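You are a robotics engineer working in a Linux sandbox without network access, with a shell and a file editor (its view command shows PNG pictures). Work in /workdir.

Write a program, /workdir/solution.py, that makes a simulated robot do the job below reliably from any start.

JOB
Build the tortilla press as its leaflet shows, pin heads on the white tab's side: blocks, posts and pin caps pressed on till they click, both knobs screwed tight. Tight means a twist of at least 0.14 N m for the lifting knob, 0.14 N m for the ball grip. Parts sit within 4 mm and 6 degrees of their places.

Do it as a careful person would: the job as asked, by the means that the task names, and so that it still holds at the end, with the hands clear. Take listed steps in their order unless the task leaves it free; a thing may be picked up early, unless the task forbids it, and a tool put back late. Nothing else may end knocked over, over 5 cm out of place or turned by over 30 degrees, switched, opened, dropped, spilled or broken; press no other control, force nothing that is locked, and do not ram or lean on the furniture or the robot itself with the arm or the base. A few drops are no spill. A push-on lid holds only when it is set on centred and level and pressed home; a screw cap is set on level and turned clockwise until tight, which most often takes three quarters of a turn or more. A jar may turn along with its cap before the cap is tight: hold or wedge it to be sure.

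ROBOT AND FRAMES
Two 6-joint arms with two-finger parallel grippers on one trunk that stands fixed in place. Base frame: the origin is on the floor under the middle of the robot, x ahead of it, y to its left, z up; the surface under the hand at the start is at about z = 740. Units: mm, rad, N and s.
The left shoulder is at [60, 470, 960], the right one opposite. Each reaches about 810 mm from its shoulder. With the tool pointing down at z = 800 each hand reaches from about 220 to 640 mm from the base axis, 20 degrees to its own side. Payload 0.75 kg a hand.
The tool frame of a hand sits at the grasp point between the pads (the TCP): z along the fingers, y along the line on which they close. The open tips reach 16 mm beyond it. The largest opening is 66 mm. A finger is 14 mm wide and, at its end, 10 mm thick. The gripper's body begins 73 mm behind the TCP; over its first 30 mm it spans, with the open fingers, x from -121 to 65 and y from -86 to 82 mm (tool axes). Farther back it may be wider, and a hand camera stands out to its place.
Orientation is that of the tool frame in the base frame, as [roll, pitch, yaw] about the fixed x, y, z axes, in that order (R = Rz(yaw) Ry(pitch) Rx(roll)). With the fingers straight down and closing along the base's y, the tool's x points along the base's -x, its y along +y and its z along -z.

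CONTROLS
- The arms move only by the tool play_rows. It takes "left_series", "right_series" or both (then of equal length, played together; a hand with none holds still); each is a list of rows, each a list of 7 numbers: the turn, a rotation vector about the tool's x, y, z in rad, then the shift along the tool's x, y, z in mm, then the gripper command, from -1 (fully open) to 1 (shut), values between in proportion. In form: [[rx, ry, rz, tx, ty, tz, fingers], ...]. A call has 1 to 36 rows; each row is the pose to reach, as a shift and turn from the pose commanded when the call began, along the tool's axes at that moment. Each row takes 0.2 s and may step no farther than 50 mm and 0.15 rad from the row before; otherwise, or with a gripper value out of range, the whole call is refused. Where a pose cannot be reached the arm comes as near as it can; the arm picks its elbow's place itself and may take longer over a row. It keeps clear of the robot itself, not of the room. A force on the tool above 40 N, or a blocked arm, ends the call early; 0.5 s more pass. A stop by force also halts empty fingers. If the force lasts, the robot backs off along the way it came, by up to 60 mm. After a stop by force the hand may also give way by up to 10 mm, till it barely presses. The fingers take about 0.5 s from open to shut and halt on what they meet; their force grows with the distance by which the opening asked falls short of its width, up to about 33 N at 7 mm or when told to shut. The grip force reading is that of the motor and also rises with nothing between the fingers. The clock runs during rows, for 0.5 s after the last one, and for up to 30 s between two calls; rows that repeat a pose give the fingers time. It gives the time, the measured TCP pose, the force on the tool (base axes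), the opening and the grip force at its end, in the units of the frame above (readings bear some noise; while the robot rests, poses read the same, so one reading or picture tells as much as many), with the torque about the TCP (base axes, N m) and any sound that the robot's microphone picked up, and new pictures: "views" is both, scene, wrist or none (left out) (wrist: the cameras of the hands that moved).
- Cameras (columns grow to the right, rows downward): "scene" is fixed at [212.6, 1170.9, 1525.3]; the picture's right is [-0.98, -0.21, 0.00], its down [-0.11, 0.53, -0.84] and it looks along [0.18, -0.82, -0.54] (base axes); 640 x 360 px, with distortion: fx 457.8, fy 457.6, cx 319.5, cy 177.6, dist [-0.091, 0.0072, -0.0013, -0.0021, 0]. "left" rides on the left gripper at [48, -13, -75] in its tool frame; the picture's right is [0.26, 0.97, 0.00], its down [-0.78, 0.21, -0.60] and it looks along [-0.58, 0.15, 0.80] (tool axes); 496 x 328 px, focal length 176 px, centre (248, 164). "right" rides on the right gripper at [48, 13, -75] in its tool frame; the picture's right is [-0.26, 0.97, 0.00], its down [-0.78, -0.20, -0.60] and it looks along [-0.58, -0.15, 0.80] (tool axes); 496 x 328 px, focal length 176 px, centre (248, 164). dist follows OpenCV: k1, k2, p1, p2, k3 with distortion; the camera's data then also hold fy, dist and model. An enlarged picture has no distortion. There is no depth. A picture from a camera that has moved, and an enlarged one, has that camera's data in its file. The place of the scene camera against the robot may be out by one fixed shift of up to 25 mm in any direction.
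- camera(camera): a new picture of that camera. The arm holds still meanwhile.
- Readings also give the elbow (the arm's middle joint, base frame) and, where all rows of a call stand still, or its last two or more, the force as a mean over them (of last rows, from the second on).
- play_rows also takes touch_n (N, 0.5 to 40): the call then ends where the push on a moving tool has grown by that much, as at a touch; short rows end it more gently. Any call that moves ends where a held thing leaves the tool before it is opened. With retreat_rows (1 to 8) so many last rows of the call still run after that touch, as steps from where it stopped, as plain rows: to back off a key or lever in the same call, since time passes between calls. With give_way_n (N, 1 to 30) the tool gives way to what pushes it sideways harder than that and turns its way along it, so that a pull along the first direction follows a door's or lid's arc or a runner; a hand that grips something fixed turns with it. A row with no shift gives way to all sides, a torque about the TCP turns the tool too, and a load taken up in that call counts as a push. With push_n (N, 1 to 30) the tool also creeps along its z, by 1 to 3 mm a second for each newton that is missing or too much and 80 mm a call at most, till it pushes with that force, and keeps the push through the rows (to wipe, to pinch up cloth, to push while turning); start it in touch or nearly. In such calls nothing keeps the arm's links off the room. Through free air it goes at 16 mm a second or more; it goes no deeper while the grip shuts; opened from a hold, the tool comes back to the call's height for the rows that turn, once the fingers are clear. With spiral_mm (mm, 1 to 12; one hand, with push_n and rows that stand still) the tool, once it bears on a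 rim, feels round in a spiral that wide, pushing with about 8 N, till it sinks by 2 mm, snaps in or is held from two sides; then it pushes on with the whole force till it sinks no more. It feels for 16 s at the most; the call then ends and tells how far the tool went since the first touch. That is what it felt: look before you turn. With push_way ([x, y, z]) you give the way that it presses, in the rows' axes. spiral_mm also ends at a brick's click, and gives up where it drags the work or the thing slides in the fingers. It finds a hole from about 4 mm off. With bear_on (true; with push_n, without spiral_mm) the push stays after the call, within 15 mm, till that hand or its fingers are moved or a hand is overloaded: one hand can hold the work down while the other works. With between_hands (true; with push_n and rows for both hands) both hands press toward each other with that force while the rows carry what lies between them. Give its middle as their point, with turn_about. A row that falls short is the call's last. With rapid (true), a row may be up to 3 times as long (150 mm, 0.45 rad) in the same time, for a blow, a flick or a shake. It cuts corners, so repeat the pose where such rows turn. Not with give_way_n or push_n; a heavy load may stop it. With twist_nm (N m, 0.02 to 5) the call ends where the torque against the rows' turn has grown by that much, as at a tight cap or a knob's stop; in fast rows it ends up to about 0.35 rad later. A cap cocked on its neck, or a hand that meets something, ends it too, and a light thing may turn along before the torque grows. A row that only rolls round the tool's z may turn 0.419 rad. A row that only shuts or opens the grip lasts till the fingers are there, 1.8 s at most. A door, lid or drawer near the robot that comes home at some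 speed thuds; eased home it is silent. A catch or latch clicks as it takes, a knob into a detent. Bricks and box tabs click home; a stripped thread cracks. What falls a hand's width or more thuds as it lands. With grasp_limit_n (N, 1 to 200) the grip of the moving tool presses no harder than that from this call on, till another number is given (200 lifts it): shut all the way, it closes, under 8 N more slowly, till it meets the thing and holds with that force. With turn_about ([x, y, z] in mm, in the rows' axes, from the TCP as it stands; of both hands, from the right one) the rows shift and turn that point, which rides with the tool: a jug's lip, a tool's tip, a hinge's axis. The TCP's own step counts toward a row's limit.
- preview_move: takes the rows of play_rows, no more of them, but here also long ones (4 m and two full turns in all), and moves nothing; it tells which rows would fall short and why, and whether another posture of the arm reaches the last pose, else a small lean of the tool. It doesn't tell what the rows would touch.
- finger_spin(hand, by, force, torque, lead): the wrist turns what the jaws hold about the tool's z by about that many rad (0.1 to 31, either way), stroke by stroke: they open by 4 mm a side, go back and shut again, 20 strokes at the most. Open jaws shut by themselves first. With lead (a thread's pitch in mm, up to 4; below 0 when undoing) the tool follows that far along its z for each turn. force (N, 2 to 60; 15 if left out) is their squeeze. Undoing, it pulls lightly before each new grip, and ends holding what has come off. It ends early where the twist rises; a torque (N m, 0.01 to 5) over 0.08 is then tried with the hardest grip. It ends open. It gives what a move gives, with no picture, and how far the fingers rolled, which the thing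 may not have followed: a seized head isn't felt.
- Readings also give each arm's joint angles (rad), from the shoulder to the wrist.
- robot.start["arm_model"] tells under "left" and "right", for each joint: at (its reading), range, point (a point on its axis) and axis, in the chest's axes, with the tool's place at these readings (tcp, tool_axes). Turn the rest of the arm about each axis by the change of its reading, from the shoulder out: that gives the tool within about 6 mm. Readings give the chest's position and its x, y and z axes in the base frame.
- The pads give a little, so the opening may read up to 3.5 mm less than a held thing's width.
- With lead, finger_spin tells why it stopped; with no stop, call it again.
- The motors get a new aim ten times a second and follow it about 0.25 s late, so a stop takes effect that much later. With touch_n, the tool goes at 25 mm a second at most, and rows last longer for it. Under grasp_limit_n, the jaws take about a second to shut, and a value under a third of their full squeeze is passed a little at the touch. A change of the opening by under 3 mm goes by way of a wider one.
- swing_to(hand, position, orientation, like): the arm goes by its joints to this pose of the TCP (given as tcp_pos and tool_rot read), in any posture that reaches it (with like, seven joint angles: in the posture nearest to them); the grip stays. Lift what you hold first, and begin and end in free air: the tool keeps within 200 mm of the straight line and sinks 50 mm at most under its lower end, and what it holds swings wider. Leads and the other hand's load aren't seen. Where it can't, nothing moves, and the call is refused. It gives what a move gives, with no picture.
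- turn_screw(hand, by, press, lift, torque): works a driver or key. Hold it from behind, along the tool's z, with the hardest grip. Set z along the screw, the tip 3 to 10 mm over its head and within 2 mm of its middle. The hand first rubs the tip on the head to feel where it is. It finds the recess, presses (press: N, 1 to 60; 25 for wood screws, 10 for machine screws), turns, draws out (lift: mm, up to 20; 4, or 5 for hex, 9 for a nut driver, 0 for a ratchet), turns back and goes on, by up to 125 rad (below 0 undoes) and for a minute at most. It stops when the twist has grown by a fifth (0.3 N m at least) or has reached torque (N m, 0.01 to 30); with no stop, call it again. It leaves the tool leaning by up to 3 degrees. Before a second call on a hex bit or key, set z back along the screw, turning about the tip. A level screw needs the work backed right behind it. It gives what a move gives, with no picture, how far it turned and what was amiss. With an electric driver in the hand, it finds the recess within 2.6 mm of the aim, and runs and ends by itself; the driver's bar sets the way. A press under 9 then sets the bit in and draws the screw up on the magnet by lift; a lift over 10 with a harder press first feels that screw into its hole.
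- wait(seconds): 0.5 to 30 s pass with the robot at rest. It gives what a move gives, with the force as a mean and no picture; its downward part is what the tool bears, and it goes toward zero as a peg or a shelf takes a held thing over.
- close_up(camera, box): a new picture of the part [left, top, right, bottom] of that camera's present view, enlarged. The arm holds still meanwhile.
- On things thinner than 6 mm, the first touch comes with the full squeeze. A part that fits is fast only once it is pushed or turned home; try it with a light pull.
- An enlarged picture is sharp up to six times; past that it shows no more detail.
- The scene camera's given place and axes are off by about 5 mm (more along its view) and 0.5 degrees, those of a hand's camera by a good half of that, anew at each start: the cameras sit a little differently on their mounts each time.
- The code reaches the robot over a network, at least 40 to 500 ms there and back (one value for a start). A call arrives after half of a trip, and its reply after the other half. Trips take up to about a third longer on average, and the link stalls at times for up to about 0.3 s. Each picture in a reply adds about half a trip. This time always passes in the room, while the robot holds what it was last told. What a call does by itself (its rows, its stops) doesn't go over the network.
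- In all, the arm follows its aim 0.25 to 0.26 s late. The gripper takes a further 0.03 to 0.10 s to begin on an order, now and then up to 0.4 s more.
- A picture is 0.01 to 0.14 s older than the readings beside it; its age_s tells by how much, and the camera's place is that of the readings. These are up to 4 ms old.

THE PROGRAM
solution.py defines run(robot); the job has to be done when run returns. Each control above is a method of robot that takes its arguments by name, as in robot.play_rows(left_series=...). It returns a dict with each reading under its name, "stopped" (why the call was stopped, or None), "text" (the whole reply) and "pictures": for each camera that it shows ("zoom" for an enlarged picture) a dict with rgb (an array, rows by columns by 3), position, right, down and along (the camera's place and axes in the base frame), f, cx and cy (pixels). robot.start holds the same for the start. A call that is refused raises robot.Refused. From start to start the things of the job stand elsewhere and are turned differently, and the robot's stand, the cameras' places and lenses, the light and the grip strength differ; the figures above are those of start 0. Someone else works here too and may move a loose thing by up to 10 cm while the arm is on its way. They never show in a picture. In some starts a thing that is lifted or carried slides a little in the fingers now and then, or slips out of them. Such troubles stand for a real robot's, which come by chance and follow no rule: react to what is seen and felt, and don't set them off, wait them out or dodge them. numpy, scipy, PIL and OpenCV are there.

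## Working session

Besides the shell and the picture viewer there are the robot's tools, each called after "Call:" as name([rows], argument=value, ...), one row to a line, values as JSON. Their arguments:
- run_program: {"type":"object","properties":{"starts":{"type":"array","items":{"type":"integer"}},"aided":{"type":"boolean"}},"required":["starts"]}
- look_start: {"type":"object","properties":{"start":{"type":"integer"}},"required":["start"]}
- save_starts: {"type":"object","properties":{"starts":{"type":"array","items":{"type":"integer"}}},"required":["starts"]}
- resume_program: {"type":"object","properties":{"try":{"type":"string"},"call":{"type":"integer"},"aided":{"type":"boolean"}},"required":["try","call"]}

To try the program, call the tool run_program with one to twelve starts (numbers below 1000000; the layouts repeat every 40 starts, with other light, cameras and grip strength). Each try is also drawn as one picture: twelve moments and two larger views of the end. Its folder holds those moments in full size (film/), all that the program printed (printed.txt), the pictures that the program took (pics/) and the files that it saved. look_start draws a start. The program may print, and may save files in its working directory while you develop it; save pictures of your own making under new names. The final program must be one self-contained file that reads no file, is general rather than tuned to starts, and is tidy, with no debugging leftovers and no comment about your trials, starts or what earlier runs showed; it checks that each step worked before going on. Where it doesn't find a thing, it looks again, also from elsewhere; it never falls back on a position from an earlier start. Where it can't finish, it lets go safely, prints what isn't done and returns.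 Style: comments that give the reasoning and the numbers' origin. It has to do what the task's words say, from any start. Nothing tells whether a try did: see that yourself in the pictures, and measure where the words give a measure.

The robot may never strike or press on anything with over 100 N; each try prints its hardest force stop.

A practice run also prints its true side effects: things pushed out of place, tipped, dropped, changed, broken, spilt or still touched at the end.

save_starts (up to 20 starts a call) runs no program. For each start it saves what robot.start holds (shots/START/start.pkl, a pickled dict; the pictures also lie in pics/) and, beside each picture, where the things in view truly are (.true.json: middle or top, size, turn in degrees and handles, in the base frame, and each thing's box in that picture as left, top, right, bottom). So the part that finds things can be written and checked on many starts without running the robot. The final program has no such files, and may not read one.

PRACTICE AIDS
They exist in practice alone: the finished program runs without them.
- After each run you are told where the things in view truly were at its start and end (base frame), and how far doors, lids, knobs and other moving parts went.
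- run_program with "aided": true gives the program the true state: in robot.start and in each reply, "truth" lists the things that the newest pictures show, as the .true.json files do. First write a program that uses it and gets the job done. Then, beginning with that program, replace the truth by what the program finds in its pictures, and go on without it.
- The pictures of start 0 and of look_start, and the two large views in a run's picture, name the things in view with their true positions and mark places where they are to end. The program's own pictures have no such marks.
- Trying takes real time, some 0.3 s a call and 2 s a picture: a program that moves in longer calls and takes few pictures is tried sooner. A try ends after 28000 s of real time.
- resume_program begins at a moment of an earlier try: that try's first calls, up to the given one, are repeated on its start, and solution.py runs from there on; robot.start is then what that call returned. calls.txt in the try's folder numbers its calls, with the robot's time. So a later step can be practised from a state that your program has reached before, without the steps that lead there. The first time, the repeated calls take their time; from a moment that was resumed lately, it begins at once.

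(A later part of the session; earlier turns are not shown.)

```bash
cd /workdir; cat src/e_arm.py
```

```text
# ----------------------------------------------------------------------------------------------
# The arms
# ----------------------------------------------------------------------------------------------
# Lengths from the robot's arm model: shoulder to elbow, elbow to wrist, wrist to TCP.
UPPER_ARM, FOREARM, WRIST = np.array([59.55, 0.0, 300.0]), 300.0, 199.8
JOINTS = [0, 1, 3, 4, 5, 6]          # the readings' third angle is always 0
# Measured in free motion: how far each joint gives way (rad for each N m).
GIVE = np.array([14, 8, 7, 17, 17, 65]) / 1000
OPEN, EMPTY = 66.0, 2.5              # the thinnest thing to hold, a pin's shank, reads 4.5 mm or more
# The robot's own stand reaches this far ahead and this high (probed with preview_move, plus 12 mm).
STAND = (180.0, 858.0)
HAND_CORNERS = np.vstack([piece.corners for piece in HAND_BODY])


class Trouble(Exception):
    """A step didn't work out; it may be tried again. lost is a thing that has to be looked for."""

    def __init__(self, what, lost=None):
        super().__init__(what)
        self.lost = lost


def about_y(angle):
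    c, s = np.cos(angle), np.sin(angle)
    return np.array([[c, 0, s], [0, 1, 0], [-s, 0, c]])


def about_z(angle):
    c, s = np.cos(angle), np.sin(angle)
    return np.array([[c, -s, 0], [s, c, 0], [0, 0, 1]])


class Posture:
    def __init__(self, arm, q):
        waist = about_z(-arm.sign * q[0])
        self.upper = waist @ about_y(q[1])
        self.fore = waist @ about_y(q[1] + q[2])
        rolled = self.fore @ about_z(-arm.sign * q[3])
        R = rolled @ about_y(q[4]) @ about_z(-arm.sign * q[5])
        self.elbow = arm.shoulder + self.upper @ UPPER_ARM
        self.wrist = self.elbow + FOREARM * self.fore[:, 2]
        self.tool = frame(R, self.wrist + WRIST * R[:, 2])
        self.axes = np.array([-arm.sign * Z, waist[:, 1], waist[:, 1], -arm.sign * self.fore[:, 2],
                              rolled[:, 1], -arm.sign * R[:, 2]])
        self.pivots = np.array([arm.shoulder] * 2 + [self.elbow] + [self.wrist] * 3)

    def rates(self, point):
        """The shift of a point on the hand, and the hand's turn, for a turn of each joint."""
        return np.vstack([np.cross(self.axes, point - self.pivots).T, self.axes.T])

    def torques(self, point, force, torque=(0, 0, 0)):
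        return self.rates(point).T @ np.r_[np.asarray(force) / 1000, torque]

    def sag(self):
        """How far each command must lie from its joint to bear the arm's weight (fitted to the
        readings in many postures)."""
        links = np.array([self.upper[:, 2], self.fore[:, 2], self.tool[:3, 2]])
        weights = [[0, 0, 0], [15.5, 12, 3.8], [0, 9.5, 2.4], [0, 0, 7], [0, 0, 6], [0, 0, 0]]
        return np.sum(self.axes @ np.cross(links, Z).T * weights, 1) / 1000

    def friction(self):
        """How far each joint trails its command as it moves; the shoulder does so more under load."""
        return np.array([3, 7.7 + 340 * abs(self.sag()[1]), 7.5, 3, 3.5, 3]) / 1000


class Arm:
    """Joint angles here are always those that the motors read; poses are the true ones, as far
    as the pictures have told the difference."""

    def __init__(self, link, belief, corner, side, start):
        self.link, self.corner, self.side, self.sign = link, corner, side, 1 if side == "left" else -1
        self.shoulder = np.round(start["chest position"]) + (60, 470 * self.sign, 0)
        self.q, self.opening = None, OPEN
        # The part in the fingers, the same if the arm bears it, how it was taken, what it rode on
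        # before, and the seat that it is bound for.
        self.held = self.load = self.hold = self.taken_from = self.fitting = None
        self.zero = Offset(belief, np.zeros(6), np.diag(np.array([1, 1, 1, 2.5, 2.5, 2.5]) * DEG) ** 2)
        self.flex = Offset(belief, [0, -0.42, -0.44, 0, 0, 0], np.diag([0, 0.25, 0.27, 0.6, 0.5, 0]) ** 2)
        self.drift = Offset(belief, np.zeros(6), spread_of(0.8, 0.25))
        self.read(start)
        self.lens = Picture(start["pictures"][side])
        self.tint = np.zeros(2)
        self.read_mount = inv(Posture(self, self.q).tool) @ self.lens.read
        self.mount = Offset(belief, self.read_mount, spread_of(2.5, 0.3))
        self.command, self.ways, self.trims = self.felt_command, np.ones(6, int), np.zeros((2, 6))

    # Where the arm is
    def angles(self, tool):
        """The joint angles that give a pose (or each of an array of them), with the elbow up and the
        wrist bent down. Out of reach, the elbow's angle says so by being straight."""
        x, y, z = np.moveaxis(tool[..., :3, 3] - WRIST * tool[..., :3, 2] - self.shoulder, -1, 0)
        upper, out = np.linalg.norm(UPPER_ARM), np.hypot(x, y)
        bend = np.arccos(np.clip((out ** 2 + z ** 2 - upper ** 2 - FOREARM ** 2) / (2 * upper * FOREARM), -1, 1))
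        lean = np.arctan2(out, z) - np.arctan2(FOREARM * np.sin(bend), upper + FOREARM * np.cos(bend))
        crank, heading = np.arctan2(UPPER_ARM[0], UPPER_ARM[2]), np.arctan2(y, x)
        c, s, cos, sin = np.cos(heading), np.sin(heading), np.cos(lean + bend), np.sin(lean + bend)
        fore = np.stack([c * cos, s * cos, -sin, -s, c, 0 * c, c * sin, s * sin, cos], -1)
        R = fore.reshape(x.shape + (3, 3)) @ tool[..., :3, :3]
        return np.stack([-self.sign * heading, lean - crank, bend + crank,
                         -self.sign * np.arctan2(R[..., 1, 2], R[..., 0, 2]), np.arccos(np.clip(R[..., 2, 2], -1, 1)),
                         -self.sign * np.arctan2(R[..., 2, 1], -R[..., 2, 0])], -1)

    def sag(self, q, force=(0, 0, 0)):
        """As Posture.sag, with the load's weight and a force that the TCP exerts."""
        posture, weight = Posture(self, q), WEIGHTS.get(self.load.kind, 0) if self.load else 0
        return posture.sag() + GIVE * posture.torques(posture.tool[:3, 3], force + weight * Z)

    def true_posture(self, q):
        return Posture(self, q + self.zero.value + self.flex.value * self.sag(q))

    def pose_at(self, q):
        return nudged(self.true_posture(q).tool, self.drift.value)

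    def solve(self, tool):
        q = self.angles(tool @ inv(nudged(np.eye(4), self.drift.value))) - self.zero.value
        return q - self.flex.value * self.sag(q)

    def effort(self, tool):
        """How awkward a pose is: 0 is easy, infinite is out of reach. Near a straight elbow or wrist
        the joints must go far for a small step of the hand, and friction spoils the aim."""
        _, _, elbow, twist, bend, roll = np.moveaxis(self.angles(tool) - self.zero.value, -1, 0)
        room = np.stack([elbow - 0.42, 1.9 - abs(twist), bend - 0.2, 2.1 - bend, 2.95 - abs(roll)], -1)
        cost = np.clip(1 - room / [0.55, 1.0, 0.4, 0.2, 0.3], 0, 1) ** 2 @ [3, 1, 1, 1, 1]
        x, z = (tool[..., k, :3] @ HAND_CORNERS.T + tool[..., k, 3:] for k in (0, 2))
        free = (tool[..., 0, 3] > 205) & ((x > STAND[0]) | (z > STAND[1])).all(-1)
        return np.where(free & self.has_room(tool) & (room.min(-1) > 0), cost, np.inf)[()]

    def has_room(self, tool, slack=0.0):
        """Whether the hand's body keeps clear of the leaflet and of the next kit on the table. The
        leaflet stands behind all parts, over 400 mm from the table's edge, and leans back by 27
        degrees. The next kit begins 780 mm from the table's end and is up to 80 mm high."""
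        x, y, z = (tool[..., k, :3] @ HAND_CORNERS.T + tool[..., k, 3:] for k in range(3))
        leaflet = np.maximum(tool[..., 0, 3:], self.corner[0] + 375) + 30 + 0.45 * (z - TABLE)
        return ((x < leaflet + slack) & ((y < self.corner[1] + 790) | (z > TABLE + 88 - slack))).all(-1)

    def raised(self, pose, height):
        """A pose lifted to a height, and drawn in if that is out of reach."""
        if height > pose[2, 3]:
            pose = moved(pose, (height - pose[2, 3]) * Z)
            for _ in range(12):
                if self.angles(pose)[2] < 0.45:
                    pose = moved(pose, 8 * unit((self.shoulder - pose[:3, 3]) * [1, 1, 0]))
        return pose

    @property
    def pose(self):
        return self.pose_at(self.q)

    @property
    def eye(self):
        return self.pose @ self.mount.value

    def known(self):
        posture = self.true_posture(self.q)
        rates = np.kron(np.eye(2), posture.tool[:3, :3].T) @ posture.rates(posture.tool[:3, 3])
        return self.pose, rates @ self.zero.rates + rates * self.sag(self.q) @ self.flex.rates + self.drift.rates

    def known_eye(self):
        return self.mount.upon(*self.known())

    def read(self, reply):
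        def value(name):
            return reply[f"{self.side}_{name}"]

        roll, pitch, yaw = value("tool_rot")
        tool = frame(rot(yaw * Z) @ rot(pitch * Y) @ rot(roll * X), value("tcp_pos"))
        self.arrive(self.angles(tool))
        self.gap = value("finger_gap")
        self.force = np.array(reply.get(f"{self.side}_mean force", value("wrist_force")), float)
        self.twist = -float(np.dot(value("torque"), tool[:3, 2]))
        # The forces are reckoned from the motors, so they tell how far off the command lies.
        posture = Posture(self, self.q)
        self.strain = GIVE * posture.torques(posture.wrist, self.force, value("torque"))
        self.felt_command = Posture(self, self.q + posture.sag() - self.strain).tool

    def arrive(self, q):
        """The error that the joints' zeros and flex don't explain changes over about 150 mm."""
        if self.q is not None:
            way = difference(Posture(self, self.q).tool, Posture(self, q).tool)
            keep = np.exp(-(np.linalg.norm(way[:3]) + 150 * np.linalg.norm(way[3:])) / 150)
            self.drift.value *= keep
            self.drift.loosen((1 - keep ** 2) * spread_of(0.8, 0.25), keep)
        self.q = q

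    # Moving
    def lead(self, q, force=(0, 0, 0)):
        """The joints' commands that bring them to these angles, with a force at the TCP. Each is
        led by its friction in the way that it is going, and by what has been learnt about that way."""
        return q + self.sag(q, force) + (2 * self.ways - 1) * Posture(self, q).friction() + self.trims[self.ways, range(6)]

    def commands(self, path):
        poses, before = [], self.q
        for q in path:
            self.ways, before = np.where(np.abs(q - before) > 0.0004, q > before, self.ways), q
            poses.append(Posture(self, self.lead(q)).tool)
        return poses

    def rows(self, poses):
        """The poses, with more put in wherever a step is longer than a row may be."""
        steps, before = [], self.command
        for pose in poses:
            way = own_difference(before, pose)
            limit = 0.41 if np.abs(way[:5]).max() < 1e-6 else 0.145
            count = int(max(np.linalg.norm(way[:3]) / 48, np.linalg.norm(way[3:]) / limit)) + 1
            steps += [between(before, pose, (k + 1) / count) for k in range(count)]
            before = pose
        return steps

    def series(self, poses):
        ways = [own_difference(self.command, pose) for pose in poses]
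        return [[*map(float, way[3:]), *map(float, way[:3]), float(1 - 2 * self.opening / OPEN)] for way in ways]

    def play(self, poses, **options):
        """Goes through commanded poses."""
        while poses:
            poses = self.rows(poses)
            now, poses = poses[:36], poses[36:]
            self.link.play({self: now}, **options)

    def follow(self, path):
        self.play(self.commands(path))

    def line(self, goal, speed=150.0, ease=True, start=None):
        """Joint angles for a straight way to a pose, slow at its end; speed in mm a second."""
        start = self.pose if start is None else start
        way = difference(start, goal)
        length = max(np.linalg.norm(way[:3]), 200 * np.linalg.norm(way[3:]), 1e-6)
        left, step = [0.0], 1.5 if ease else speed / 5
        while left[-1] + step < length:
            left.append(left[-1] + step)
            step = min(2 * step, speed / 5)
        return [self.solve(between(goal, start, rest / length)) for rest in left[::-1]]

    def miss(self, goal, point):
        """How far a point of the hand (in its own axes) is from where the goal has it, and the turn."""
        return difference(self.pose @ shift(*point), goal @ shift(*point))

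    def close_in(self, goal, way, within, point=(0, 0, 0), tries=8):
        """Brings a point of the hand within so many mm of a goal, from which it will go on along a way.
        The joints stick and slip by 2 to 4 mrad, so small corrections fail. But a slow run-up
        from the same side ends in much the same place each time, and that can be trimmed."""
        q = self.solve(goal)
        back = self.solve(moved(goal, -3 * way)) - q
        self.ways = np.where(np.abs(back) > 0.0005, back < 0, self.ways)
        back -= (2 * self.ways - 1) * (2 * Posture(self, q).friction() + 0.009)
        trims = self.trims.copy()
        for count in range(tries):
            aim = self.lead(q)
            self.play([Posture(self, aim + share * back).tool for share in (0.6, 1, 0.7, 0.4, 0.2, 0.1, 0, 0)])
            # Friction alone may show as 15 N, or hold a joint back by 12 mrad more than usual, but not both.
            if np.linalg.norm(self.force) > 15 and np.abs(self.trims[self.ways, range(6)] + q - self.q).max() > 0.012:
                self.trims = trims
                raise Trouble("something is in the hand's way")
            self.learn(q, 0.35 if count else 0.7)
            miss = self.miss(goal, point)
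            along = miss[:3] @ way
            if max(np.linalg.norm(miss[:3] - along * way), abs(along) / 2.5, 40 * np.linalg.norm(miss[3:])) < within:
                return

    def learn(self, q, share):
        """The joints should have come to these angles. Most of the miss holds for either way."""
        step = share * np.clip(q - self.q, -0.02, 0.02)
        self.trims += 0.75 * step
        self.trims[self.ways, range(6)] += 0.25 * step

    def glide(self, goal, speed=60.0):
        """Straight on to a pose. Joints that have hardly any way to go are left as they stick."""
        path = self.line(goal, speed)
        way = path[-1] - self.solve(frame(goal[:3, :3], self.pose[:3, 3]))
        way = np.where(np.abs(path[-1] - self.q) > 0.02, path[-1] - self.q, way)
        self.ways = np.where(np.abs(way) > 0.008, way > 0, self.ways)
        self.play([Posture(self, self.lead(q)).tool for q in path + path[-1:]])

    def leaning(self, goal, force, yielding=False):
        """Commands that lean on what holds the hand at a goal. They are worked out joint by joint,
        so that the force has no part that would shove the work sideways. A yielding hand only
        stands against the force: it is not helped over its own friction."""
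        q = self.solve(goal)
        aim = q + self.sag(q, force) + self.trims.mean(0) if yielding else self.lead(q, force)
        return [Posture(self, q).tool for q in np.linspace(self.angles(self.command), aim, 6)[[1, 2, 3, 4, 5, 5, 5]]]

    def set_fingers(self, opening, rows=2, **options):
        self.opening = float(np.clip(opening, 0, OPEN))
        self.play([self.command] * rows, **options)

    # Looking
    def shoot(self, points=None, margin=0.0, finest=0.2):
        """A picture of these points of the room with a margin round them, or of the whole view.
        It is not enlarged beyond finest mm to a pixel."""
        size = np.array([self.lens.width, self.lens.height], float)
        middle, share = size / 2, 1.0
        if points is not None:
            seen = apply(inv(self.eye), points)
            pixels, depth = self.lens.project(seen), np.maximum(seen[:, 2:], 30)
            room = 1.2 * margin * self.lens.f / depth
            low, high = np.clip((pixels - room).min(0), 0, size), np.clip((pixels + room).max(0), 0, size)
            share = np.clip(max(*(high - low) / size, finest * self.lens.f / np.median(depth)), 1 / 6, 1)
            middle = np.clip((low + high) / 2, share * size / 2, size - share * size / 2)
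        return self.enlarge(middle - share * size / 2, share)

    def enlarge(self, corner, share):
        size = np.array([self.lens.width, self.lens.height], float)
        corners = np.r_[corner, corner + share * size].clip(0, np.r_[size, size])
        reply = self.link.call("close_up", camera=self.side, box=[float(v) for v in corners])
        picture = Picture(reply["pictures"]["zoom"], self.tint)
        self.arrive(self.angles(picture.read @ inv(self.read_mount)))
        return picture


class Link:
    """Calls the robot and hands the readings to both arms. It also keeps count of the sounds:
    a part snaps as it clicks home, and pops if it comes loose again."""

    def __init__(self, robot):
        self.robot, self.arms, self.reply = robot, [], robot.start
        self.snaps, self.pops, self.cracked = 0, 0, False

    def call(self, control, **arguments):
        try:
            self.reply = getattr(self.robot, control)(**arguments)
        except self.robot.Refused as refusal:
            raise Trouble(f"the robot refused: {refusal}") from None
        sounds = " ".join(line for line in self.reply["text"].splitlines() if line.startswith("heard"))
        self.snaps += sounds.count("snap")
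        self.pops += sounds.count("pop")
        self.cracked |= "crack" in sounds
        if "clock" in self.reply:
            for arm in self.arms:
                arm.read(self.reply)
        return self.reply

    def play(self, moves, **options):
        """One call of rows, for one arm or both."""
        series = {f"{arm.side}_series": arm.series(poses) for arm, poses in moves.items()}
        stopped = self.call("play_rows", **series, **options)["stopped"]
        for arm, poses in moves.items():
            # After a stop the robot takes the measured pose for its command.
            arm.command = Posture(arm, arm.q).tool if stopped else poses[-1]
        for arm in self.arms:
            if arm.held and arm.gap < EMPTY:
                part = arm.held
                part.ride_on(None if arm.load else arm.taken_from)
                arm.held = arm.load = None
                raise Trouble(f"the {part.kind} slipped out of the fingers", lost=part)
        if stopped and not ("twist_nm" in options and "torque" in stopped):
            raise Trouble(f"the arm was stopped: {stopped}")
```

```bash
cd /workdir; cat src/f_world.py
```

```text
# ----------------------------------------------------------------------------------------------
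# The room: what is in the way, and what the cameras see of it
# ----------------------------------------------------------------------------------------------
FOREARM_SHAPE = Shape([box((-35, 35), (-35, 35), (-30, FOREARM))], margin=5)


def gap_between(shape, pose, others, enough):
    """The clearance between a shape and others, or enough."""
    points = apply(pose, shape.skin)
    low, high = points.min(0), points.max(0)
    for other, other_pose in others:
        middle = apply(other_pose, other.middle)
        if enough > 0 and np.linalg.norm(middle - middle.clip(low, high)) < other.reach + enough:
            enough = other.distance(apply(inv(other_pose), points), enough)
            enough = shape.distance(apply(inv(pose) @ other_pose, other.skin), enough)
    return enough


def nearest(shape, pose, others, enough):
    """The same, with the table among the others."""
    return gap_between(shape, pose, others, min(enough, (shape.skin @ pose[2, :3]).min() + pose[2, 3] - TABLE))


def least_support(kind):
    """True fits have a support of 0.65 and more, false ones up to 0.55. Steel shows its edges less well."""
    return 0.4 if kind in PIN_LENGTH else 0.58


class World:
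    def __init__(self, robot):
        self.link, self.belief, self.things = Link(robot), Belief(), []
        self.corner = np.full(2, np.inf)   # of the table, nearest and farthest right, once it has been seen
        self.arms = self.link.arms = [Arm(self.link, self.belief, self.corner, side, robot.start) for side in ("left", "right")]

    def other(self, arm):
        return self.arms[arm is self.arms[0]]

    def all(self, kind):
        return [thing for thing in self.things if thing.kind == kind]

    # Moving about
    def obstacles(self, arm=None, skip=()):
        found = [(thing.shape, thing.pose) for thing in self.things if thing not in skip and not (arm and thing is arm.load)]
        if arm:
            other = self.other(arm)
            posture = other.true_posture(other.q)
            found += [(hand(round(other.gap)), other.pose), (FOREARM_SHAPE, frame(posture.fore, posture.elbow))]
        return found

    def tops(self, skip):
        """A function that tells how high the things within 20 mm of points stand. Beyond the
        table's edges, and by the leaflet and the next kit, nothing can be put down."""
        image = np.full((330, 200), TABLE, np.float32)
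        pieces = [apply(pose, piece.corners) for shape, pose in self.obstacles(skip=skip) for piece in shape.pieces]
        for corners in sorted(pieces, key=lambda corners: corners[:, 2].max()):
            outline = cv2.convexHull(np.round((corners[:, :2] - (100, -500)) / 4).astype(np.int32))
            cv2.fillConvexPoly(image, outline, float(corners[:, 2].max()))
        image = cv2.dilate(image, cv2.getStructuringElement(cv2.MORPH_ELLIPSE, (11, 11)))

        def tops(points, edges=True):
            cells = np.round((points[..., :2] - (100, -500)) / 4).astype(int).clip(0, (199, 329))
            off = edges & ((points[..., :2] < self.corner + 25) | (points[..., :2] > self.corner + (385, 755))).any(-1)
            return np.where(off, np.inf, image[cells[..., 1], cells[..., 0]])

        return tops

    def distances(self, things):
        """A function that tells how far points lie from these things, seen from above; negative inside."""
        image = np.ones((660, 400), np.uint8)
        for thing in things:
            outline = cv2.convexHull(np.round((apply(thing.pose, thing.shape.corners)[:, :2] - (100, -500)) / 2).astype(np.int32))
            cv2.fillConvexPoly(image, outline, 0)
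        image = 2 * (cv2.distanceTransform(image, cv2.DIST_L2, 5) - cv2.distanceTransform(1 - image, cv2.DIST_L2, 5)).clip(-99, 99)

        def distances(points):
            cells = np.round((points[..., :2] - (100, -500)) / 2).astype(int).clip(0, (399, 659))
            return image[cells[..., 1], cells[..., 0]]

        return distances

    def clearance(self, arm, tools, enough, skip=()):
        """How near the hand and its load come to anything in these poses, or enough."""
        if not arm.has_room(np.array(tools), 10).all():
            return 0.0
        obstacles = self.obstacles(arm, skip)
        for tool in tools:
            enough = nearest(hand(round(max(arm.gap, arm.opening))), tool, obstacles, enough)
            if arm.load:
                enough = nearest(arm.load.shape, tool @ arm.load.place.value, obstacles, enough)
        return enough

    def travel(self, arm, goal):
        """Up, across by the joints, and down; no higher than is needed to pass 20 mm clear of
        everything, so that a part that slips has no long fall."""
        start = arm.pose
        lowest = min(start[2, 3], goal[2, 3])
        for height in np.arange(lowest, max(lowest + 1, TABLE + 300), 20):
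            first, last = arm.raised(start, height), arm.raised(goal, height)
            a, b = arm.solve(first), arm.solve(last)
            coarse = [arm.pose_at(q) for q in np.linspace(a, b, 9)]
            steps = np.array([difference(*pair) for pair in zip(coarse, coarse[1:])]).reshape(8, 2, 3)
            count = int(8 * (np.linalg.norm(steps, axis=2) / [44, 0.135]).max()) + 1
            if self.clearance(arm, [arm.pose_at(q) for q in np.linspace(a, b, 2 * count + 1)], 20) >= 20:
                break
        path = [arm.q] + ([] if first is start else arm.line(first, 200, ease=False))
        path += list(np.linspace(a, b, count + 1)[1:])
        path += [] if last is goal else arm.line(goal, 200, ease=False, start=last)
        # Shorter steps at the end, so that the arm doesn't swing past the goal.
        arm.follow(path[1:-1] + [path[-2] + share * (path[-1] - path[-2]) for share in (0.6, 0.9, 1.0)])

    def park(self, arm):
        goal = frame(DOWN, (330, 440 * arm.sign, TABLE + 270))
        if np.linalg.norm(arm.pose[:3, 3] - goal[:3, 3]) > 50:
            self.travel(arm, goal)

    # Seeing
    def blockers(self, arm, thing):
        back = inv(arm.eye)
        others = self.obstacles(arm, [thing])
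        if arm.load not in (None, thing):
            others.append((arm.load.shape, arm.load.pose))
        return [(fingers(round(arm.gap)), inv(arm.mount.value))] + [(shape, back @ pose) for shape, pose in others]

    def expect(self, arm, thing):
        """Where a thing should be in the camera's frame, the rates, and how sure that is."""
        guess, rates = relative(arm.known_eye(), thing.known())
        return guess, rates, self.belief.spread(rates) + spread_of(0.05, 0.02)

    def frame_up(self, arm, thing, start=None):
        """A picture of what can be seen of a thing."""
        guess, _, spread = self.expect(arm, thing)
        if start is not None:
            guess, spread = inv(arm.eye) @ start, spread_of(1, 1)
        outline = Outline(arm.lens, thing.shape, guess, self.blockers(arm, thing), spacing=2)
        points = apply(arm.eye @ guess, outline.points if len(outline.points) > 3 else thing.shape.corners)
        return arm.shoot(points, 4 + 2.5 * np.sqrt(np.trace(spread[:3, :3]) / 2))

    def see(self, arm, thing, start=None):
        """Finds a thing near where it is expected, or near a start, and learns from it."""
        picture = self.frame_up(arm, thing, start)
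        guess, rates, spread = self.expect(arm, thing)
        fit = Fit([picture], thing.shape, guess, spread, self.blockers(arm, thing), start if start is None else inv(arm.eye) @ start)
        found = fit.support >= least_support(thing.kind) and fit.surprise < 5.5
        if found:
            self.belief.settle(rates, spread, own_difference(guess, fit.pose), fit.spread)
        return found

    def best_of(self, arm, thing, shape, picture, guesses):
        """Of several (pose in the room, spread) guesses for a thing, the one that fits best: its
        index and its fit. A few edges fit anywhere, so they count for less."""
        back, blockers = inv(arm.eye), self.blockers(arm, thing)
        fits = [Fit([picture], shape, back @ pose, spread, blockers) for pose, spread in guesses]
        for fit in fits:
            fit.support *= min(fit.count / 40, 1) * (fit.surprise < 5.5)
        return max(enumerate(fits), key=lambda entry: entry[1].support * (1 + entry[1].details / 2))

    def in_sight(self, arm, thing):
        """How many mm of a thing's edges the camera should see."""
        outline = Outline(arm.lens, thing.shape, self.expect(arm, thing)[0], self.blockers(arm, thing), most=2000)
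        return np.sum(4 / outline.scale)

    def find_fingers(self, arm):
        """The fingertips in the picture tell how the camera sits on the hand."""
        shape = fingers(round(arm.gap))
        picture = arm.shoot(apply(arm.pose, [(0, side * (arm.gap / 2 + 8), 8) for side in (1, -1)]), 12)
        guess, rates = relative(arm.known_eye(), arm.known())
        spread = self.belief.spread(rates) + spread_of(0.3, 0.1)
        fit = Fit([picture], shape, guess, spread)
        if fit.support > 0.6:
            self.belief.settle(rates, spread, own_difference(guess, fit.pose), fit.spread)
        return fit.support > 0.6

    def overlook(self, target, distance, arms, heading=0.0):
        """Brings a camera to where it has a point in the open band above the fingers, and gives its
        arm. If it can, it looks from the robot's side, or from so many degrees round from there."""
        views = []
        for arm, yaw, lean in itertools.product(arms, range(-180, 180, 20), (0, 10, 20, 32, 44, -12, -24)):
            R = rot((heading + yaw) * DEG * Z) @ DOWN @ rot(-lean * DEG * Y)
            sight = np.array([-np.sin(13 * DEG), 0, np.cos(13 * DEG)])
            tool = frame(R, target - R @ (arm.mount.value[:3, 3] + distance * sight))
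            views.append((arm.effort(tool) + abs(yaw) / 60 + (lean / 30) ** 2, arm, tool))
        for cost, arm, tool in sorted(views, key=lambda view: view[0]):
            if np.isfinite(cost) and nearest(hand(OPEN), tool, self.obstacles(), 25) >= 25:
                self.park(self.other(arm))
                arm.opening = OPEN
                self.travel(arm, tool)
                return arm
        return None
```

```bash
cd /workdir; cat src/g_plan.py
```

```text
# ----------------------------------------------------------------------------------------------
# Ways to hold the parts, and the choice among them
# ----------------------------------------------------------------------------------------------
PINCH = 10.0     # the pads take a part about this far along the fingers from the TCP
RELAY = 1.5      # what a stop on the way costs, in the measure of Arm.effort


class Grip:
    """The tool's pose in a part's frame. The fingers close along one of the part's axes. They come
    down along another, leaning by some degrees, till their lowest corner is level with a point."""

    def __init__(self, point, closing, up, lean, width, room=12.0, cost=0.0):
        R = np.array([np.cross(closing, -up), closing, -up]).T @ rot(-lean * DEG * Y)
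        corner = (16 - PINCH) * np.cos(lean * DEG) + 7 * abs(np.sin(lean * DEG))
        self.pose = frame(R, point + corner * up - PINCH * R[:, 2])
        self.width, self.opening, self.cost = width, min(width + room, OPEN), cost
        self.up, self.square = up, self

    def slanted(self, degrees):
        """The same grip with the hand leaning sideways, for a part that is out of reach otherwise.
        The part tips as the pads shut, and ends in the square grip."""
        grip = copy.copy(self)
        along = unit(np.cross(self.pose[:3, 1], self.up))
        pinch = apply(self.pose, PINCH * Z)
        lift = (self.opening / 2 + 10) * abs(np.sin(degrees * DEG)) - 1.5
        grip.pose = shift(*(pinch + lift * self.up)) @ turn(degrees * DEG * along) @ shift(*-pinch) @ self.pose
        grip.cost = self.cost + abs(degrees) / 8
        return grip


def grips_of(kind):
    """The grips with which a part can be fitted."""
    ways = {"block": [(8 * Z, Y, Z, 16), (8 * Z, X, Z, 40)],
            "post": [(32 * Z, Y, Z, 16), (48 * Z, Y, Z, 16, 12, 0.2), (32 * Z, X, Z, 40)],
            "disc": [((0, -89, 6.5), Y, Z, 15), ((0, -89, 5), X, Z, 22, 12, 1.0)],
            "plate": [((-4, 0, 23), Y, Z, 30)],
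            "lever": [((30, 0, 4), Y, Z, 20), ((-10, 0, 4), Y, Z, 20, 12, 0.5), ((-50, 0, 4), Y, Z, 20, 12, 2.0)],
            "long pin": [((0, 6, -8), X, -Y, 17, 8)],
            "short pin": [((0, 6, -8), X, -Y, 17, 8)],
            "cap": [((0, 3, 11), X, -Y, 16, 8)],
            "knob": [(7 * Z, Y, Z, 24.5)],
            "ball": [(16 * Z, Y, Z, 30)]}[kind]
    sides = (1,) if kind in ("block", "post", "knob", "ball") else (1, -1)
    grips = [Grip(point, side * closing, up, lean, *more) for point, closing, up, *more in ways for side in sides
             for lean in (0, 12, 24, 34, 42, -12, -24, -34)]
    # The camera looks towards the tool's -x, where it should see the end that has to go in.
    ahead, cost = {"plate": (-X, 1.0), "lever": (X, 1.0), "long pin": (Z, 6.0), "short pin": (Z, 6.0)}.get(kind, (X, 0))
    for grip in grips:
        grip.cost += cost * (grip.pose[:3, 0] @ ahead > 0)
    return grips


def spare_grips(kind):
    """Grips that only move a part on the table: on a pin's shank, on the lever's ends, and from all
    round on what may have fallen over. Over a table the hand can lean by 50 degrees to the camera's
    side and by 40 to the other, which is just a quarter turn. The fingertips stay 3 mm inside the
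    part's faces, so that it can be set down on any of them."""
    if kind in ("lever", *PIN_LENGTH):
        ways = [(x * X + 4 * Z, Y, Z, 20) for x in (70, -75)] if kind == "lever" else [((0, 3.5, 27), X, -Y, 8)]
        return [Grip(point, side * closing, up, lean, width, cost=3.0) for point, closing, up, width in ways
                for side in (1, -1) for lean in (0, 24, 42, -24)]
    middle, halves = {"block": (13 * Z, (20, 8, 13)), "post": (38 * Z, (20, 8, 27)), "knob": (10 * Z, (12.25, 12.25, 10)),
                      "ball": (24.5 * Z, (15, 15, 15)), "cap": (7.5 * Z, (8, 8, 7.5))}.get(kind, (None, None))
    grips = []
    for closing in () if middle is None else (X,) if kind in ROUND else (X, Y):
        for quarter, lean in itertools.product(range(4), (0, 20, 40, -20, -40)):
            grip = Grip(middle, closing, rot(quarter * np.pi / 2 * closing) @ Z, lean, 2 * closing @ halves, cost=1.0)
            across, _, along = np.abs(grip.pose[:3, :3].T)
            over = (16 - PINCH) * along + 7 * across - np.array(halves) + 3
            back = max(0, *(over / np.maximum(along, 0.3))[along > 0.3])
            grip.pose[:3, 3] = middle - (PINCH + back) * grip.pose[:3, 2]
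            grips.append(grip)
    return grips


def prods_of(kind):
    """Poses of the shut fingers that bear on a pin's head, or on the top of a block or post."""
    if kind in PIN_LENGTH:
        point, up, out, face = np.array([0, 5, -HEAD]), -Y, -Z, np.vstack([ring(8, 16), ring(4, 8)]) - HEAD * Z
    else:
        point, up, out = SHAPES[kind].pieces[0].high[2] * Z, Z, Z
        face = point + np.array(list(itertools.product(np.linspace(-12, 12, 9), np.linspace(-7, 7, 5), [0])))
    backs, prods = np.arange(-8, 30, 0.5), []
    for yaw, lean in itertools.product(range(0, 360, 30), (0, 14, 28, 42, -14, -28)):
        prod = Grip(point, rot(yaw * DEG * up) @ X, up, lean, 0, 0)
        points = apply(inv(prod.pose), face - backs[:, None, None] * out)
        inside = np.any([(piece.distance(points) < 0).any(1) for piece in hand(0).pieces], 0)
        if inside.any() and backs[inside].max() < 14:
            prod.pose = moved(prod.pose, backs[inside].max() * out)
            prods.append(prod)
    return prods


GRIPS = {kind: grips_of(kind) for kind in SHAPES if kind not in ("base", "rest")}
ALL_GRIPS = {kind: grips + spare_grips(kind) for kind, grips in GRIPS.items()}
PRODS = {kind: prods_of(kind) for kind in ("block", "post", *PIN_LENGTH)}
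# Points on the underside of the hand, no more than 45 mm apart.
UNDERSIDE = np.array([(x, y, z) for xs, ys, z in (((-35, 0, 35), (-86, -43, 0, 43, 86), -73), ((68,), (-28, 0, 28), -68),
                                                  ((-78, -121), (-26, 0, 26), -92), ((-22, 22), (-40, 0, 40), -40),
                                                  ((-121, 38), (0,), -152)) for x in xs for y in ys], float)


def awkward(arm, tools):
    """A leaning tool sees and presses less well, and a slanting grip rolls the part as it shuts."""
    cost = arm.effort(tools) + 2 * (1 + tools[..., 2, 2]) + 6 * tools[..., 2, 1] ** 2
    return np.where((tools[..., 2, 2] < -0.6) & (abs(tools[..., 2, 1]) < 0.6), cost, np.inf)


def lies_well(kind, pose):
    return abs(pose[2, 2] - LAYS[kind][0][2, 2]) < 0.3


def turned_on(kind, lay):
    """The likenesses of a part on the table. A round one that lies is only taken from above."""
    poses = likenesses(kind, lay)
    return poses[[0, 12]] if kind in ROUND and abs(lay[2, 2]) < 0.9 else poses


class Hold:
    """One hand on a part that stands in some pose."""

    def __init__(self, cost=np.inf, arm=None, grip=None, pose=None):
        self.cost, self.arm, self.grip, self.pose = cost, arm, grip, pose


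def cheapest(holds):
    return min(holds, key=lambda hold: hold.cost, default=Hold())


def best_route(first, costs, last, relay):
    """The cheapest way from a part's place to its goal with up to three stops, as (way to hold it,
    spot) for each setting down and each taking up. first, costs and last tell what each way to hold
    it costs at its place, at each spot and at the goal."""
    to_go, onward, route = [last], [], []
    for _ in range(3):
        onward.append((costs + to_go[-1][:, None]).min(0) + relay)
        to_go.append(np.minimum(last, (costs + onward[-1]).min(1)))
    way = np.argmin(first + to_go[3])
    for stops in (3, 2, 1) if np.isfinite(first[way] + to_go[3][way]) else ():
        if to_go[stops][way] < last[way]:
            spot = np.argmin(costs[way] + onward[stops - 1])
            taker = np.argmin(costs[:, spot] + to_go[stops - 1])
            route, way = route + [(way, spot), (taker, spot)], taker
    return route


class Planner:
    def __init__(self, world):
        self.world = world

    def hold(self, arm, part, grip, poses, opening, more=(), before=40 * Z):
        """Of some poses of a part, the one in which an arm holds it best by a grip. The hand must
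        also reach a place before it, from which it comes."""
        obstacles, best = self.world.obstacles(skip=[part]) + list(more), Hold()
        costs = awkward(arm, np.array([np.eye(4), shift(*before)])[:, None] @ poses @ grip.pose).max(0) + grip.cost / 2
        for k in np.argsort(costs):
            if costs[k] >= best.cost:
                break
            tools = [moved(poses[k] @ grip.pose, lift * Z) for lift in (0, 25)]
            room = min(nearest(palm(round(opening)), tool, obstacles, 14) for tool in tools)
            cost = costs[k] + ((14 - room) / 6) ** 2
            if room < 4 or cost >= best.cost:
                continue
            room = min(nearest(hand(round(opening)), tool, obstacles, 5) for tool in tools)
            sight = apply(tools[1], arm.mount.value[:3, 3]), apply(poses[k], part.shape.middle)
            hidden = any(shape.hides(apply(inv(pose), sight[1:]), apply(inv(pose), sight[0]))[0] for shape, pose in obstacles)
            # A fingertip that may graze something is a last resort.
            cost += (5 - room) / 8 + 3 * max(1 - room, 0) + hidden
            if room > -1 and cost < best.cost:
                best = Hold(cost, arm, grip, poses[k])
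        return best

    def prod(self, part, pose, arms, more=()):
        """The best way to push on a part with the shut fingers."""
        best, before = Hold(), 30 * Z - 12 * (pose[:3, 2] if part.kind in PIN_LENGTH else -Z)
        ways = [(awkward(arm, pose @ prod.pose), arm, prod) for arm in arms for prod in PRODS[part.kind]]
        for cost, arm, prod in sorted(ways, key=lambda way: way[0]):
            if cost < best.cost:
                best = cheapest([best, self.hold(arm, part, prod, pose[None], 0, more, before)])
        if best.arm is None:
            raise Trouble(f"no hand can push the {part.kind}")
        return best

    def takes(self, part):
        poses, arms, grips = likenesses(part.kind, part.pose), self.world.arms, ALL_GRIPS[part.kind]
        takes = [self.hold(arm, part, grip, poses, grip.opening) for arm in arms for grip in grips]
        if cheapest(takes).cost > 1.5 and part.holder is None:
            takes += [self.hold(arm, part, grip.slanted(degrees), poses, grip.opening)
                      for arm in arms for grip in grips for degrees in (12, -12, 22, -22)]
        return [take for take in takes if take.arm]

    def puts(self, part, goal, before):
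        # What is to be screwed on must lie along the wrist's axis.
        goals, grips = likenesses(part.kind, goal), GRIPS[part.kind][:1 if part.kind in ("knob", "ball") else None]
        puts = [self.hold(arm, part, grip, goals, grip.width + 6, before=before) for arm in self.world.arms for grip in grips]
        return [put for put in puts if put.arm]

    def plan(self, part, puts, relay):
        """What it costs to bring a part to its goal, how to take it up, how to put it down, and
        whether that is at the goal. Where no hand does well at both ends, it is put down on the way,
        where the other hand or another grip gets it; relay is what that costs."""
        takes, ways = self.takes(part), list(itertools.product(self.world.arms, ALL_GRIPS[part.kind]))
        takes = [cheapest(take for take in takes if (take.arm, take.grip.square) == way) for way in ways]
        puts = [cheapest(put for put in puts if (put.arm, put.grip) == way) for way in ways]
        first, last = np.array([take.cost for take in takes]), 2 * np.array([put.cost for put in puts])
        best = np.argmin(first + last)
        if first[best] + last[best] > first.min() + last.min() + relay:
            lays = LAYS[part.kind][:1 if lies_well(part.kind, part.pose) else None]
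            spots, costs = self.spots(part, lays, [(arm, grip.pose, grip.opening) for arm, grip in ways])
            costs, checked = costs + [[grip.cost / 2] for _, grip in ways], {}
            # These costs are rough. The best route is checked, till it holds no great surprise.
            for count in range(300):
                route = best_route(first, costs, last, relay)
                for way, k in set(route) - set(checked):
                    checked[way, k] = self.stop(part, spots[k], *ways[way])
                worse = [stop for stop in route if checked[stop].cost > costs[stop] + 1 + count / 20]
                for way, k in worse:
                    costs[way, k] = checked[way, k].cost
                    costs[way] += 0.03
                if route and not worse:
                    cost = first[route[0][0]] + sum(costs[stop] + relay / 2 for stop in route) + last[route[-1][0]]
                    return cost, takes[route[0][0]], checked[route[0]], False
                if not route:
                    break
        return first[best] + last[best], takes[best], puts[best], True

    def stop(self, part, poses, arm, grip):
        """A hold at a place on the table. The hand should stay 12 mm from all else there."""
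        hold = self.hold(arm, part, grip, poses, grip.opening)
        if hold.arm:
            room = gap_between(hand(round(grip.opening)), hold.pose @ grip.pose, self.world.obstacles(skip=[part]), 12)
            hold.cost += ((12 - room) / 4) ** 2 if room > 5 else np.inf
        return hold

    def aside(self, arm, shun):
        """A place for a load, held as it is now; near the hand, but not near some points. If it has
        slid up between the fingers, it is let go up to 10 mm above the table."""
        part, obstacles = arm.load, self.world.obstacles(skip=[arm.load])
        pose, opening = likenesses(part.kind, part.pose)[0], round(min(arm.gap + 12, OPEN))
        tool, lays = inv(pose) @ arm.pose, []
        for lay in LAYS[part.kind]:
            lowest = max(apply(alike @ tool, hand(opening).corners)[:, 2].min() for alike in turned_on(part.kind, lay))
            lays.append(moved(lay, np.clip(TABLE + 2 - lowest, 0, 10) * Z))
        spots, (costs,) = self.spots(part, lays, [(arm, tool, opening)])
        places, tipped = np.array([poses[0, :3, 3] for poses in spots]), [not lies_well(part.kind, poses[0]) for poses in spots]
        costs += np.linalg.norm(places - part.middle, axis=1) / 250 + 2 * np.array(tipped)
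        costs += sum(3 * (np.linalg.norm(places - point, axis=1) < reach + part.shape.reach) for point, reach in shun)
        for k in np.argsort(costs)[:min(300, np.isfinite(costs).sum())]:
            spot = spots[k][np.argmin(awkward(arm, spots[k] @ tool))]
            if gap_between(hand(opening), spot @ tool, obstacles, 10) >= 10:
                return spot @ inv(pose) @ part.pose
        raise Trouble(f"there is no room to put the {part.kind} down")

    def stroke(self, part):
        """The hold for screwing a knob, and how far the wrist can roll to either side from it. The
        fingers, 4 mm open, keep as far from the rest of the press as leaves a useful stroke."""
        grip, obstacles, best = GRIPS[part.kind][0], self.world.obstacles(skip=[part]), (Hold(), 0.0)
        step, poses = np.pi / 12, likenesses(part.kind, part.pose)
        rooms = np.array([nearest(hand(round(grip.width + 9)), moved(pose @ grip.pose, -6 * Z), obstacles, 9) for pose in poses])
        for arm in self.world.arms:
            costs, rolls = awkward(arm, poses @ grip.pose), arm.angles(poses @ grip.pose)[:, 5]
            for k, half in itertools.product(range(24), range(1, 7)):
                span = np.arange(k - half, k + half + 1) % 24
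                cost = costs[span].mean() + 4 / half + ((9 - rooms[span].min()) / 4) ** 2
                if rooms[span].min() > 1.5 and np.ptp(rolls[span]) < 4 and cost < best[0].cost:
                    best = (Hold(cost, arm, grip, poses[k]), half * step)
        if best[0].arm is None:
            raise Trouble(f"there is no room to turn the {part.kind}")
        return best

    def spots(self, part, lays, ways):
        """Free places on the table for a part, each as the poses in which it looks the same there,
        and what each way to hold it (arm, tool in the part's frame, opening) costs at each."""
        tops = self.world.tops(skip=[part])
        places = np.array([(*self.world.corner + (x, y), 0) for x in range(35, 380, 25) for y in range(35, 750, 25)])
        spots, costs = [], []
        for lay in lays:
            stands = part.kind in ROUND and abs(lay[2, 2]) > 0.9
            turns = [turn(yaw * DEG * Z) @ lay for yaw in range(0, 1 if stands else 360, 20)]
            poses = np.array([moved(pose, place) for pose in turns
                              for place in places[(tops(apply(pose, part.shape.skin[::3]) + places[:, None]) <= TABLE).all(1)]])
            poses = poses.reshape(-1, 1, 4, 4) @ inv(lay) @ turned_on(part.kind, lay)
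            spots += list(poses)
            # What is dropped near an edge may fall off the table.
            risk = np.clip(1 - (poses[:, 0, :2] @ np.r_[part.shape.middle, 1] - self.world.corner).min(1) / 120, 0, 1) ** 2
            costs.append([risk + self.costs_at(arm, poses @ tool, opening, tops).min(1) for arm, tool, opening in ways])
        return spots, np.hstack(costs)

    def costs_at(self, arm, tools, opening, tops):
        costs = np.full(tools.shape[:2], np.inf)
        near = tools[..., 2, 2] < -0.6
        costs[near] = awkward(arm, tools[near])
        near = costs < 3
        points = np.vstack([UNDERSIDE, [(0, side * (opening / 2 + 8), 16) for side in (1, -1)]])
        points = np.swapaxes(tools[near][:, :3, :3] @ points.T + tools[near][:, :3, 3:], 1, 2)
        room = points[..., 2] - tops(points, edges=False)
        body = room[:, :-2].min(1)
        costs[near] += np.where((body > 5) & (room[:, -2:].min(1) > 1), np.clip(1 - body / 30, 0, 1), np.inf)
        return np.where(near, costs, np.inf)

    def slide(self, base, plate, tasks):
        """Where the press has to stand for the first of some tasks, and if it may be for the others
        too: the hold on the plate's pad that takes it there, and its poses on the way. None if it
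        stands well."""
        world, start, limits = self.world, base.pose, (np.inf, 12.0, 12.0)
        if tasks[0].costs(start) < 3 and self.plan(tasks[0].part, tasks[0].puts(start), RELAY)[0] < 10:
            return None
        steps = np.array([(0, 0, 0), *itertools.product(range(-120, 61, 10), range(-280, 41, 20), range(-90, 91, 10))])
        poses, takes = slid(start, steps), sorted(self.takes(plate), key=lambda take: take.cost)[:10]
        working = sum(np.minimum(task.costs(poses), limit) for task, limit in zip(tasks, limits))
        holding = np.array([take.cost + awkward(take.arm, poses @ plate.place.value @ take.grip.pose) for take in takes])
        # A turn strains the blocks more than a shift does.
        sliding = 4 + holding.min(0, initial=np.inf) / 2 + np.hypot(*steps.T[:2]) / 250 + np.abs(steps[:, 2]) / 30
        sliding[0] = 0
        # It goes straight, or sideways last, or sideways first. It should stay 12 mm from the rest and
        # 20 mm from the table's edges; the ball can be moved out of the way.
        shares, ways = np.linspace(0, 1, 13)[:, None], {0: None}
        turns = [np.vstack([shares * first, first + shares * (1 - first)]) for first in np.array([(0.5,) * 3, (1, 0, 1), (0, 1, 0)])]
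        rest, ball = (world.distances(thing for thing in world.all(kind) if thing.root is not base) for kind in ("rest", "ball"))
        for k in 1 + np.flatnonzero(np.isfinite(working + sliding)[1:]):
            options = slid(start, steps[k] * np.array(turns))
            rim = np.swapaxes(options[..., :2, :] @ PRESS_RIM.T, -1, -2)
            edges = np.minimum(rim - world.corner, world.corner + (395, 775) - rim)[..., :-3, :].min((1, 2, 3))
            costs = (np.clip(12 - rest(rim).min((1, 2)), 0, None) / 5) ** 2 + (np.clip(20 - edges, 0, None) / 5) ** 2
            costs += 2 * RELAY * (ball(rim).min((1, 2)) < 15) + [0, 0.2, 0.2]
            ways[k], sliding[k] = options[np.argmin(costs)], sliding[k] + costs.min()
        # What it takes to fetch the parts is worked out for few places, and taken to hold round each.
        best, guesses = (np.inf, None), working + sliding
        for tried in range(40):
            k = np.argmin(guesses)
            if guesses[k] >= min(best[0] - tried / 3, 50):
                break
            take, cost = takes[np.argmin(holding[:, k])] if k else None, np.inf
            if not take or np.isfinite(take.arm.effort(ways[k] @ plate.place.value @ take.grip.pose)).all():
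                base.place.value = poses[k]
                cost = sliding[k] + sum(min(self.plan(task.part, task.puts(poses[k]), RELAY)[0], limit)
                                        for task, limit in zip(tasks, limits))
                base.place.value = start
            if cost < best[0]:
                best = (cost, take and (take, ways[k]))
            guesses += np.clip(cost - guesses[k], 0, 8) * np.exp(-(((steps - steps[k]) / (50, 50, 30)) ** 2).sum(1))
            guesses[k] = np.inf
        if np.isinf(best[0]):
            raise Trouble("there is no room to slide the press to where the hands can work on it")
        return best[1]


def slid(pose, steps):
    """A level pose after each of some steps: x, y and a turn in degrees."""
    poses, yaw = np.tile(pose, steps.shape[:-1] + (1, 1)), yaw_of(pose) + steps[..., 2] * DEG
    poses[..., 0, 0], poses[..., 0, 1], poses[..., 1, 0], poses[..., 1, 1] = np.cos(yaw), -np.sin(yaw), np.sin(yaw), np.cos(yaw)
    poses[..., :2, 3] += steps[..., :2]
    return poses


# Points round the base's board, and last on the tab, which may hang over the table's edge.
PRESS_RIM = np.array([(x, y, 0, 1) for x in np.linspace(-115, 115, 13) for y in np.linspace(-75, 75, 9)
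                      if abs(x) == 115 or abs(y) == 75] + [(x, -97, 0, 1) for x in (-11, 0, 11)])


class Capping:
    """A pin slides freely in its holes, so one hand has to back its head while the other presses
    the cap on. These are the pairs of poses, on the press, in which the two hands keep clear of
    the press and of each other."""

    def __init__(self, planner, pin, cap):
        self.planner, self.part, base = planner, cap, pin.root
        press = [(thing.shape, inv(base.pose) @ thing.pose) for thing in planner.world.things
                 if thing.root is base and thing is not pin]

        def clear(tool, opening, room):
            return (gap_between(hand(opening), tool, press, room) >= room and gap_between(palm(opening), tool, press, 6) >= 6
                    and apply(tool, HAND_CORNERS)[:, 2].min() > 5)

        self.holds = [(grip, seat) for seat in likenesses("cap", CAP_SEATS[pin.kind])[[0, 1, -1]] for grip in GRIPS["cap"]
                      if clear(seat @ grip.pose, 21, 1.5)]
        stops = [PIN_SEATS[pin.kind] @ prod.pose for prod in PRODS[pin.kind]]
        self.stops = np.array([tool for tool in stops if clear(tool, 0, 3)])
        self.apart = np.array([[gap_between(hand(0), stop, [(hand(21), seat @ grip.pose)], 9) >= 9 for stop in self.stops]
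                               for grip, seat in self.holds])

    def ways(self, poses):
        """For poses of the press: each arm, grip and seat for the cap, with its costs. Both hands
        come from above and from the pin's ends."""
        def costs(arm, tool, out):
            return np.maximum(awkward(arm, poses @ tool), awkward(arm, poses @ moved(tool, (0, out, 30))))

        for arm in self.planner.world.arms:
            backing = np.array([costs(self.planner.world.other(arm), stop, -12) for stop in self.stops])
            for (grip, seat), apart in zip(self.holds, self.apart):
                yield arm, grip, seat, 2 * costs(arm, seat @ grip.pose, 17) + backing[apart].min(0, initial=np.inf)

    def costs(self, poses):
        return np.min([costs for *_, costs in self.ways(poses)], 0)

    def puts(self, pose):
        return [Hold(cost / 2, arm, grip, pose @ seat) for arm, grip, seat, cost in self.ways(pose)
                if np.isfinite(cost) and self.planner.hold(arm, self.part, grip, (pose @ seat)[None], 21).arm]


class Crowning:
    """The same for the ball grip, which takes one hand."""
    SEAT = LEVER_SEAT @ shift(*LEVER_STUD)

    def __init__(self, planner, ball):
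        self.planner, self.part = planner, ball

    def costs(self, poses):
        tools = poses[..., None, :, :] @ likenesses("ball", self.SEAT)[::3] @ GRIPS["ball"][0].pose
        return 2 * np.min([awkward(arm, tools).min(-1) for arm in self.planner.world.arms], 0)

    def puts(self, pose):
        return self.planner.puts(self.part, pose @ self.SEAT, 40 * Z)
```

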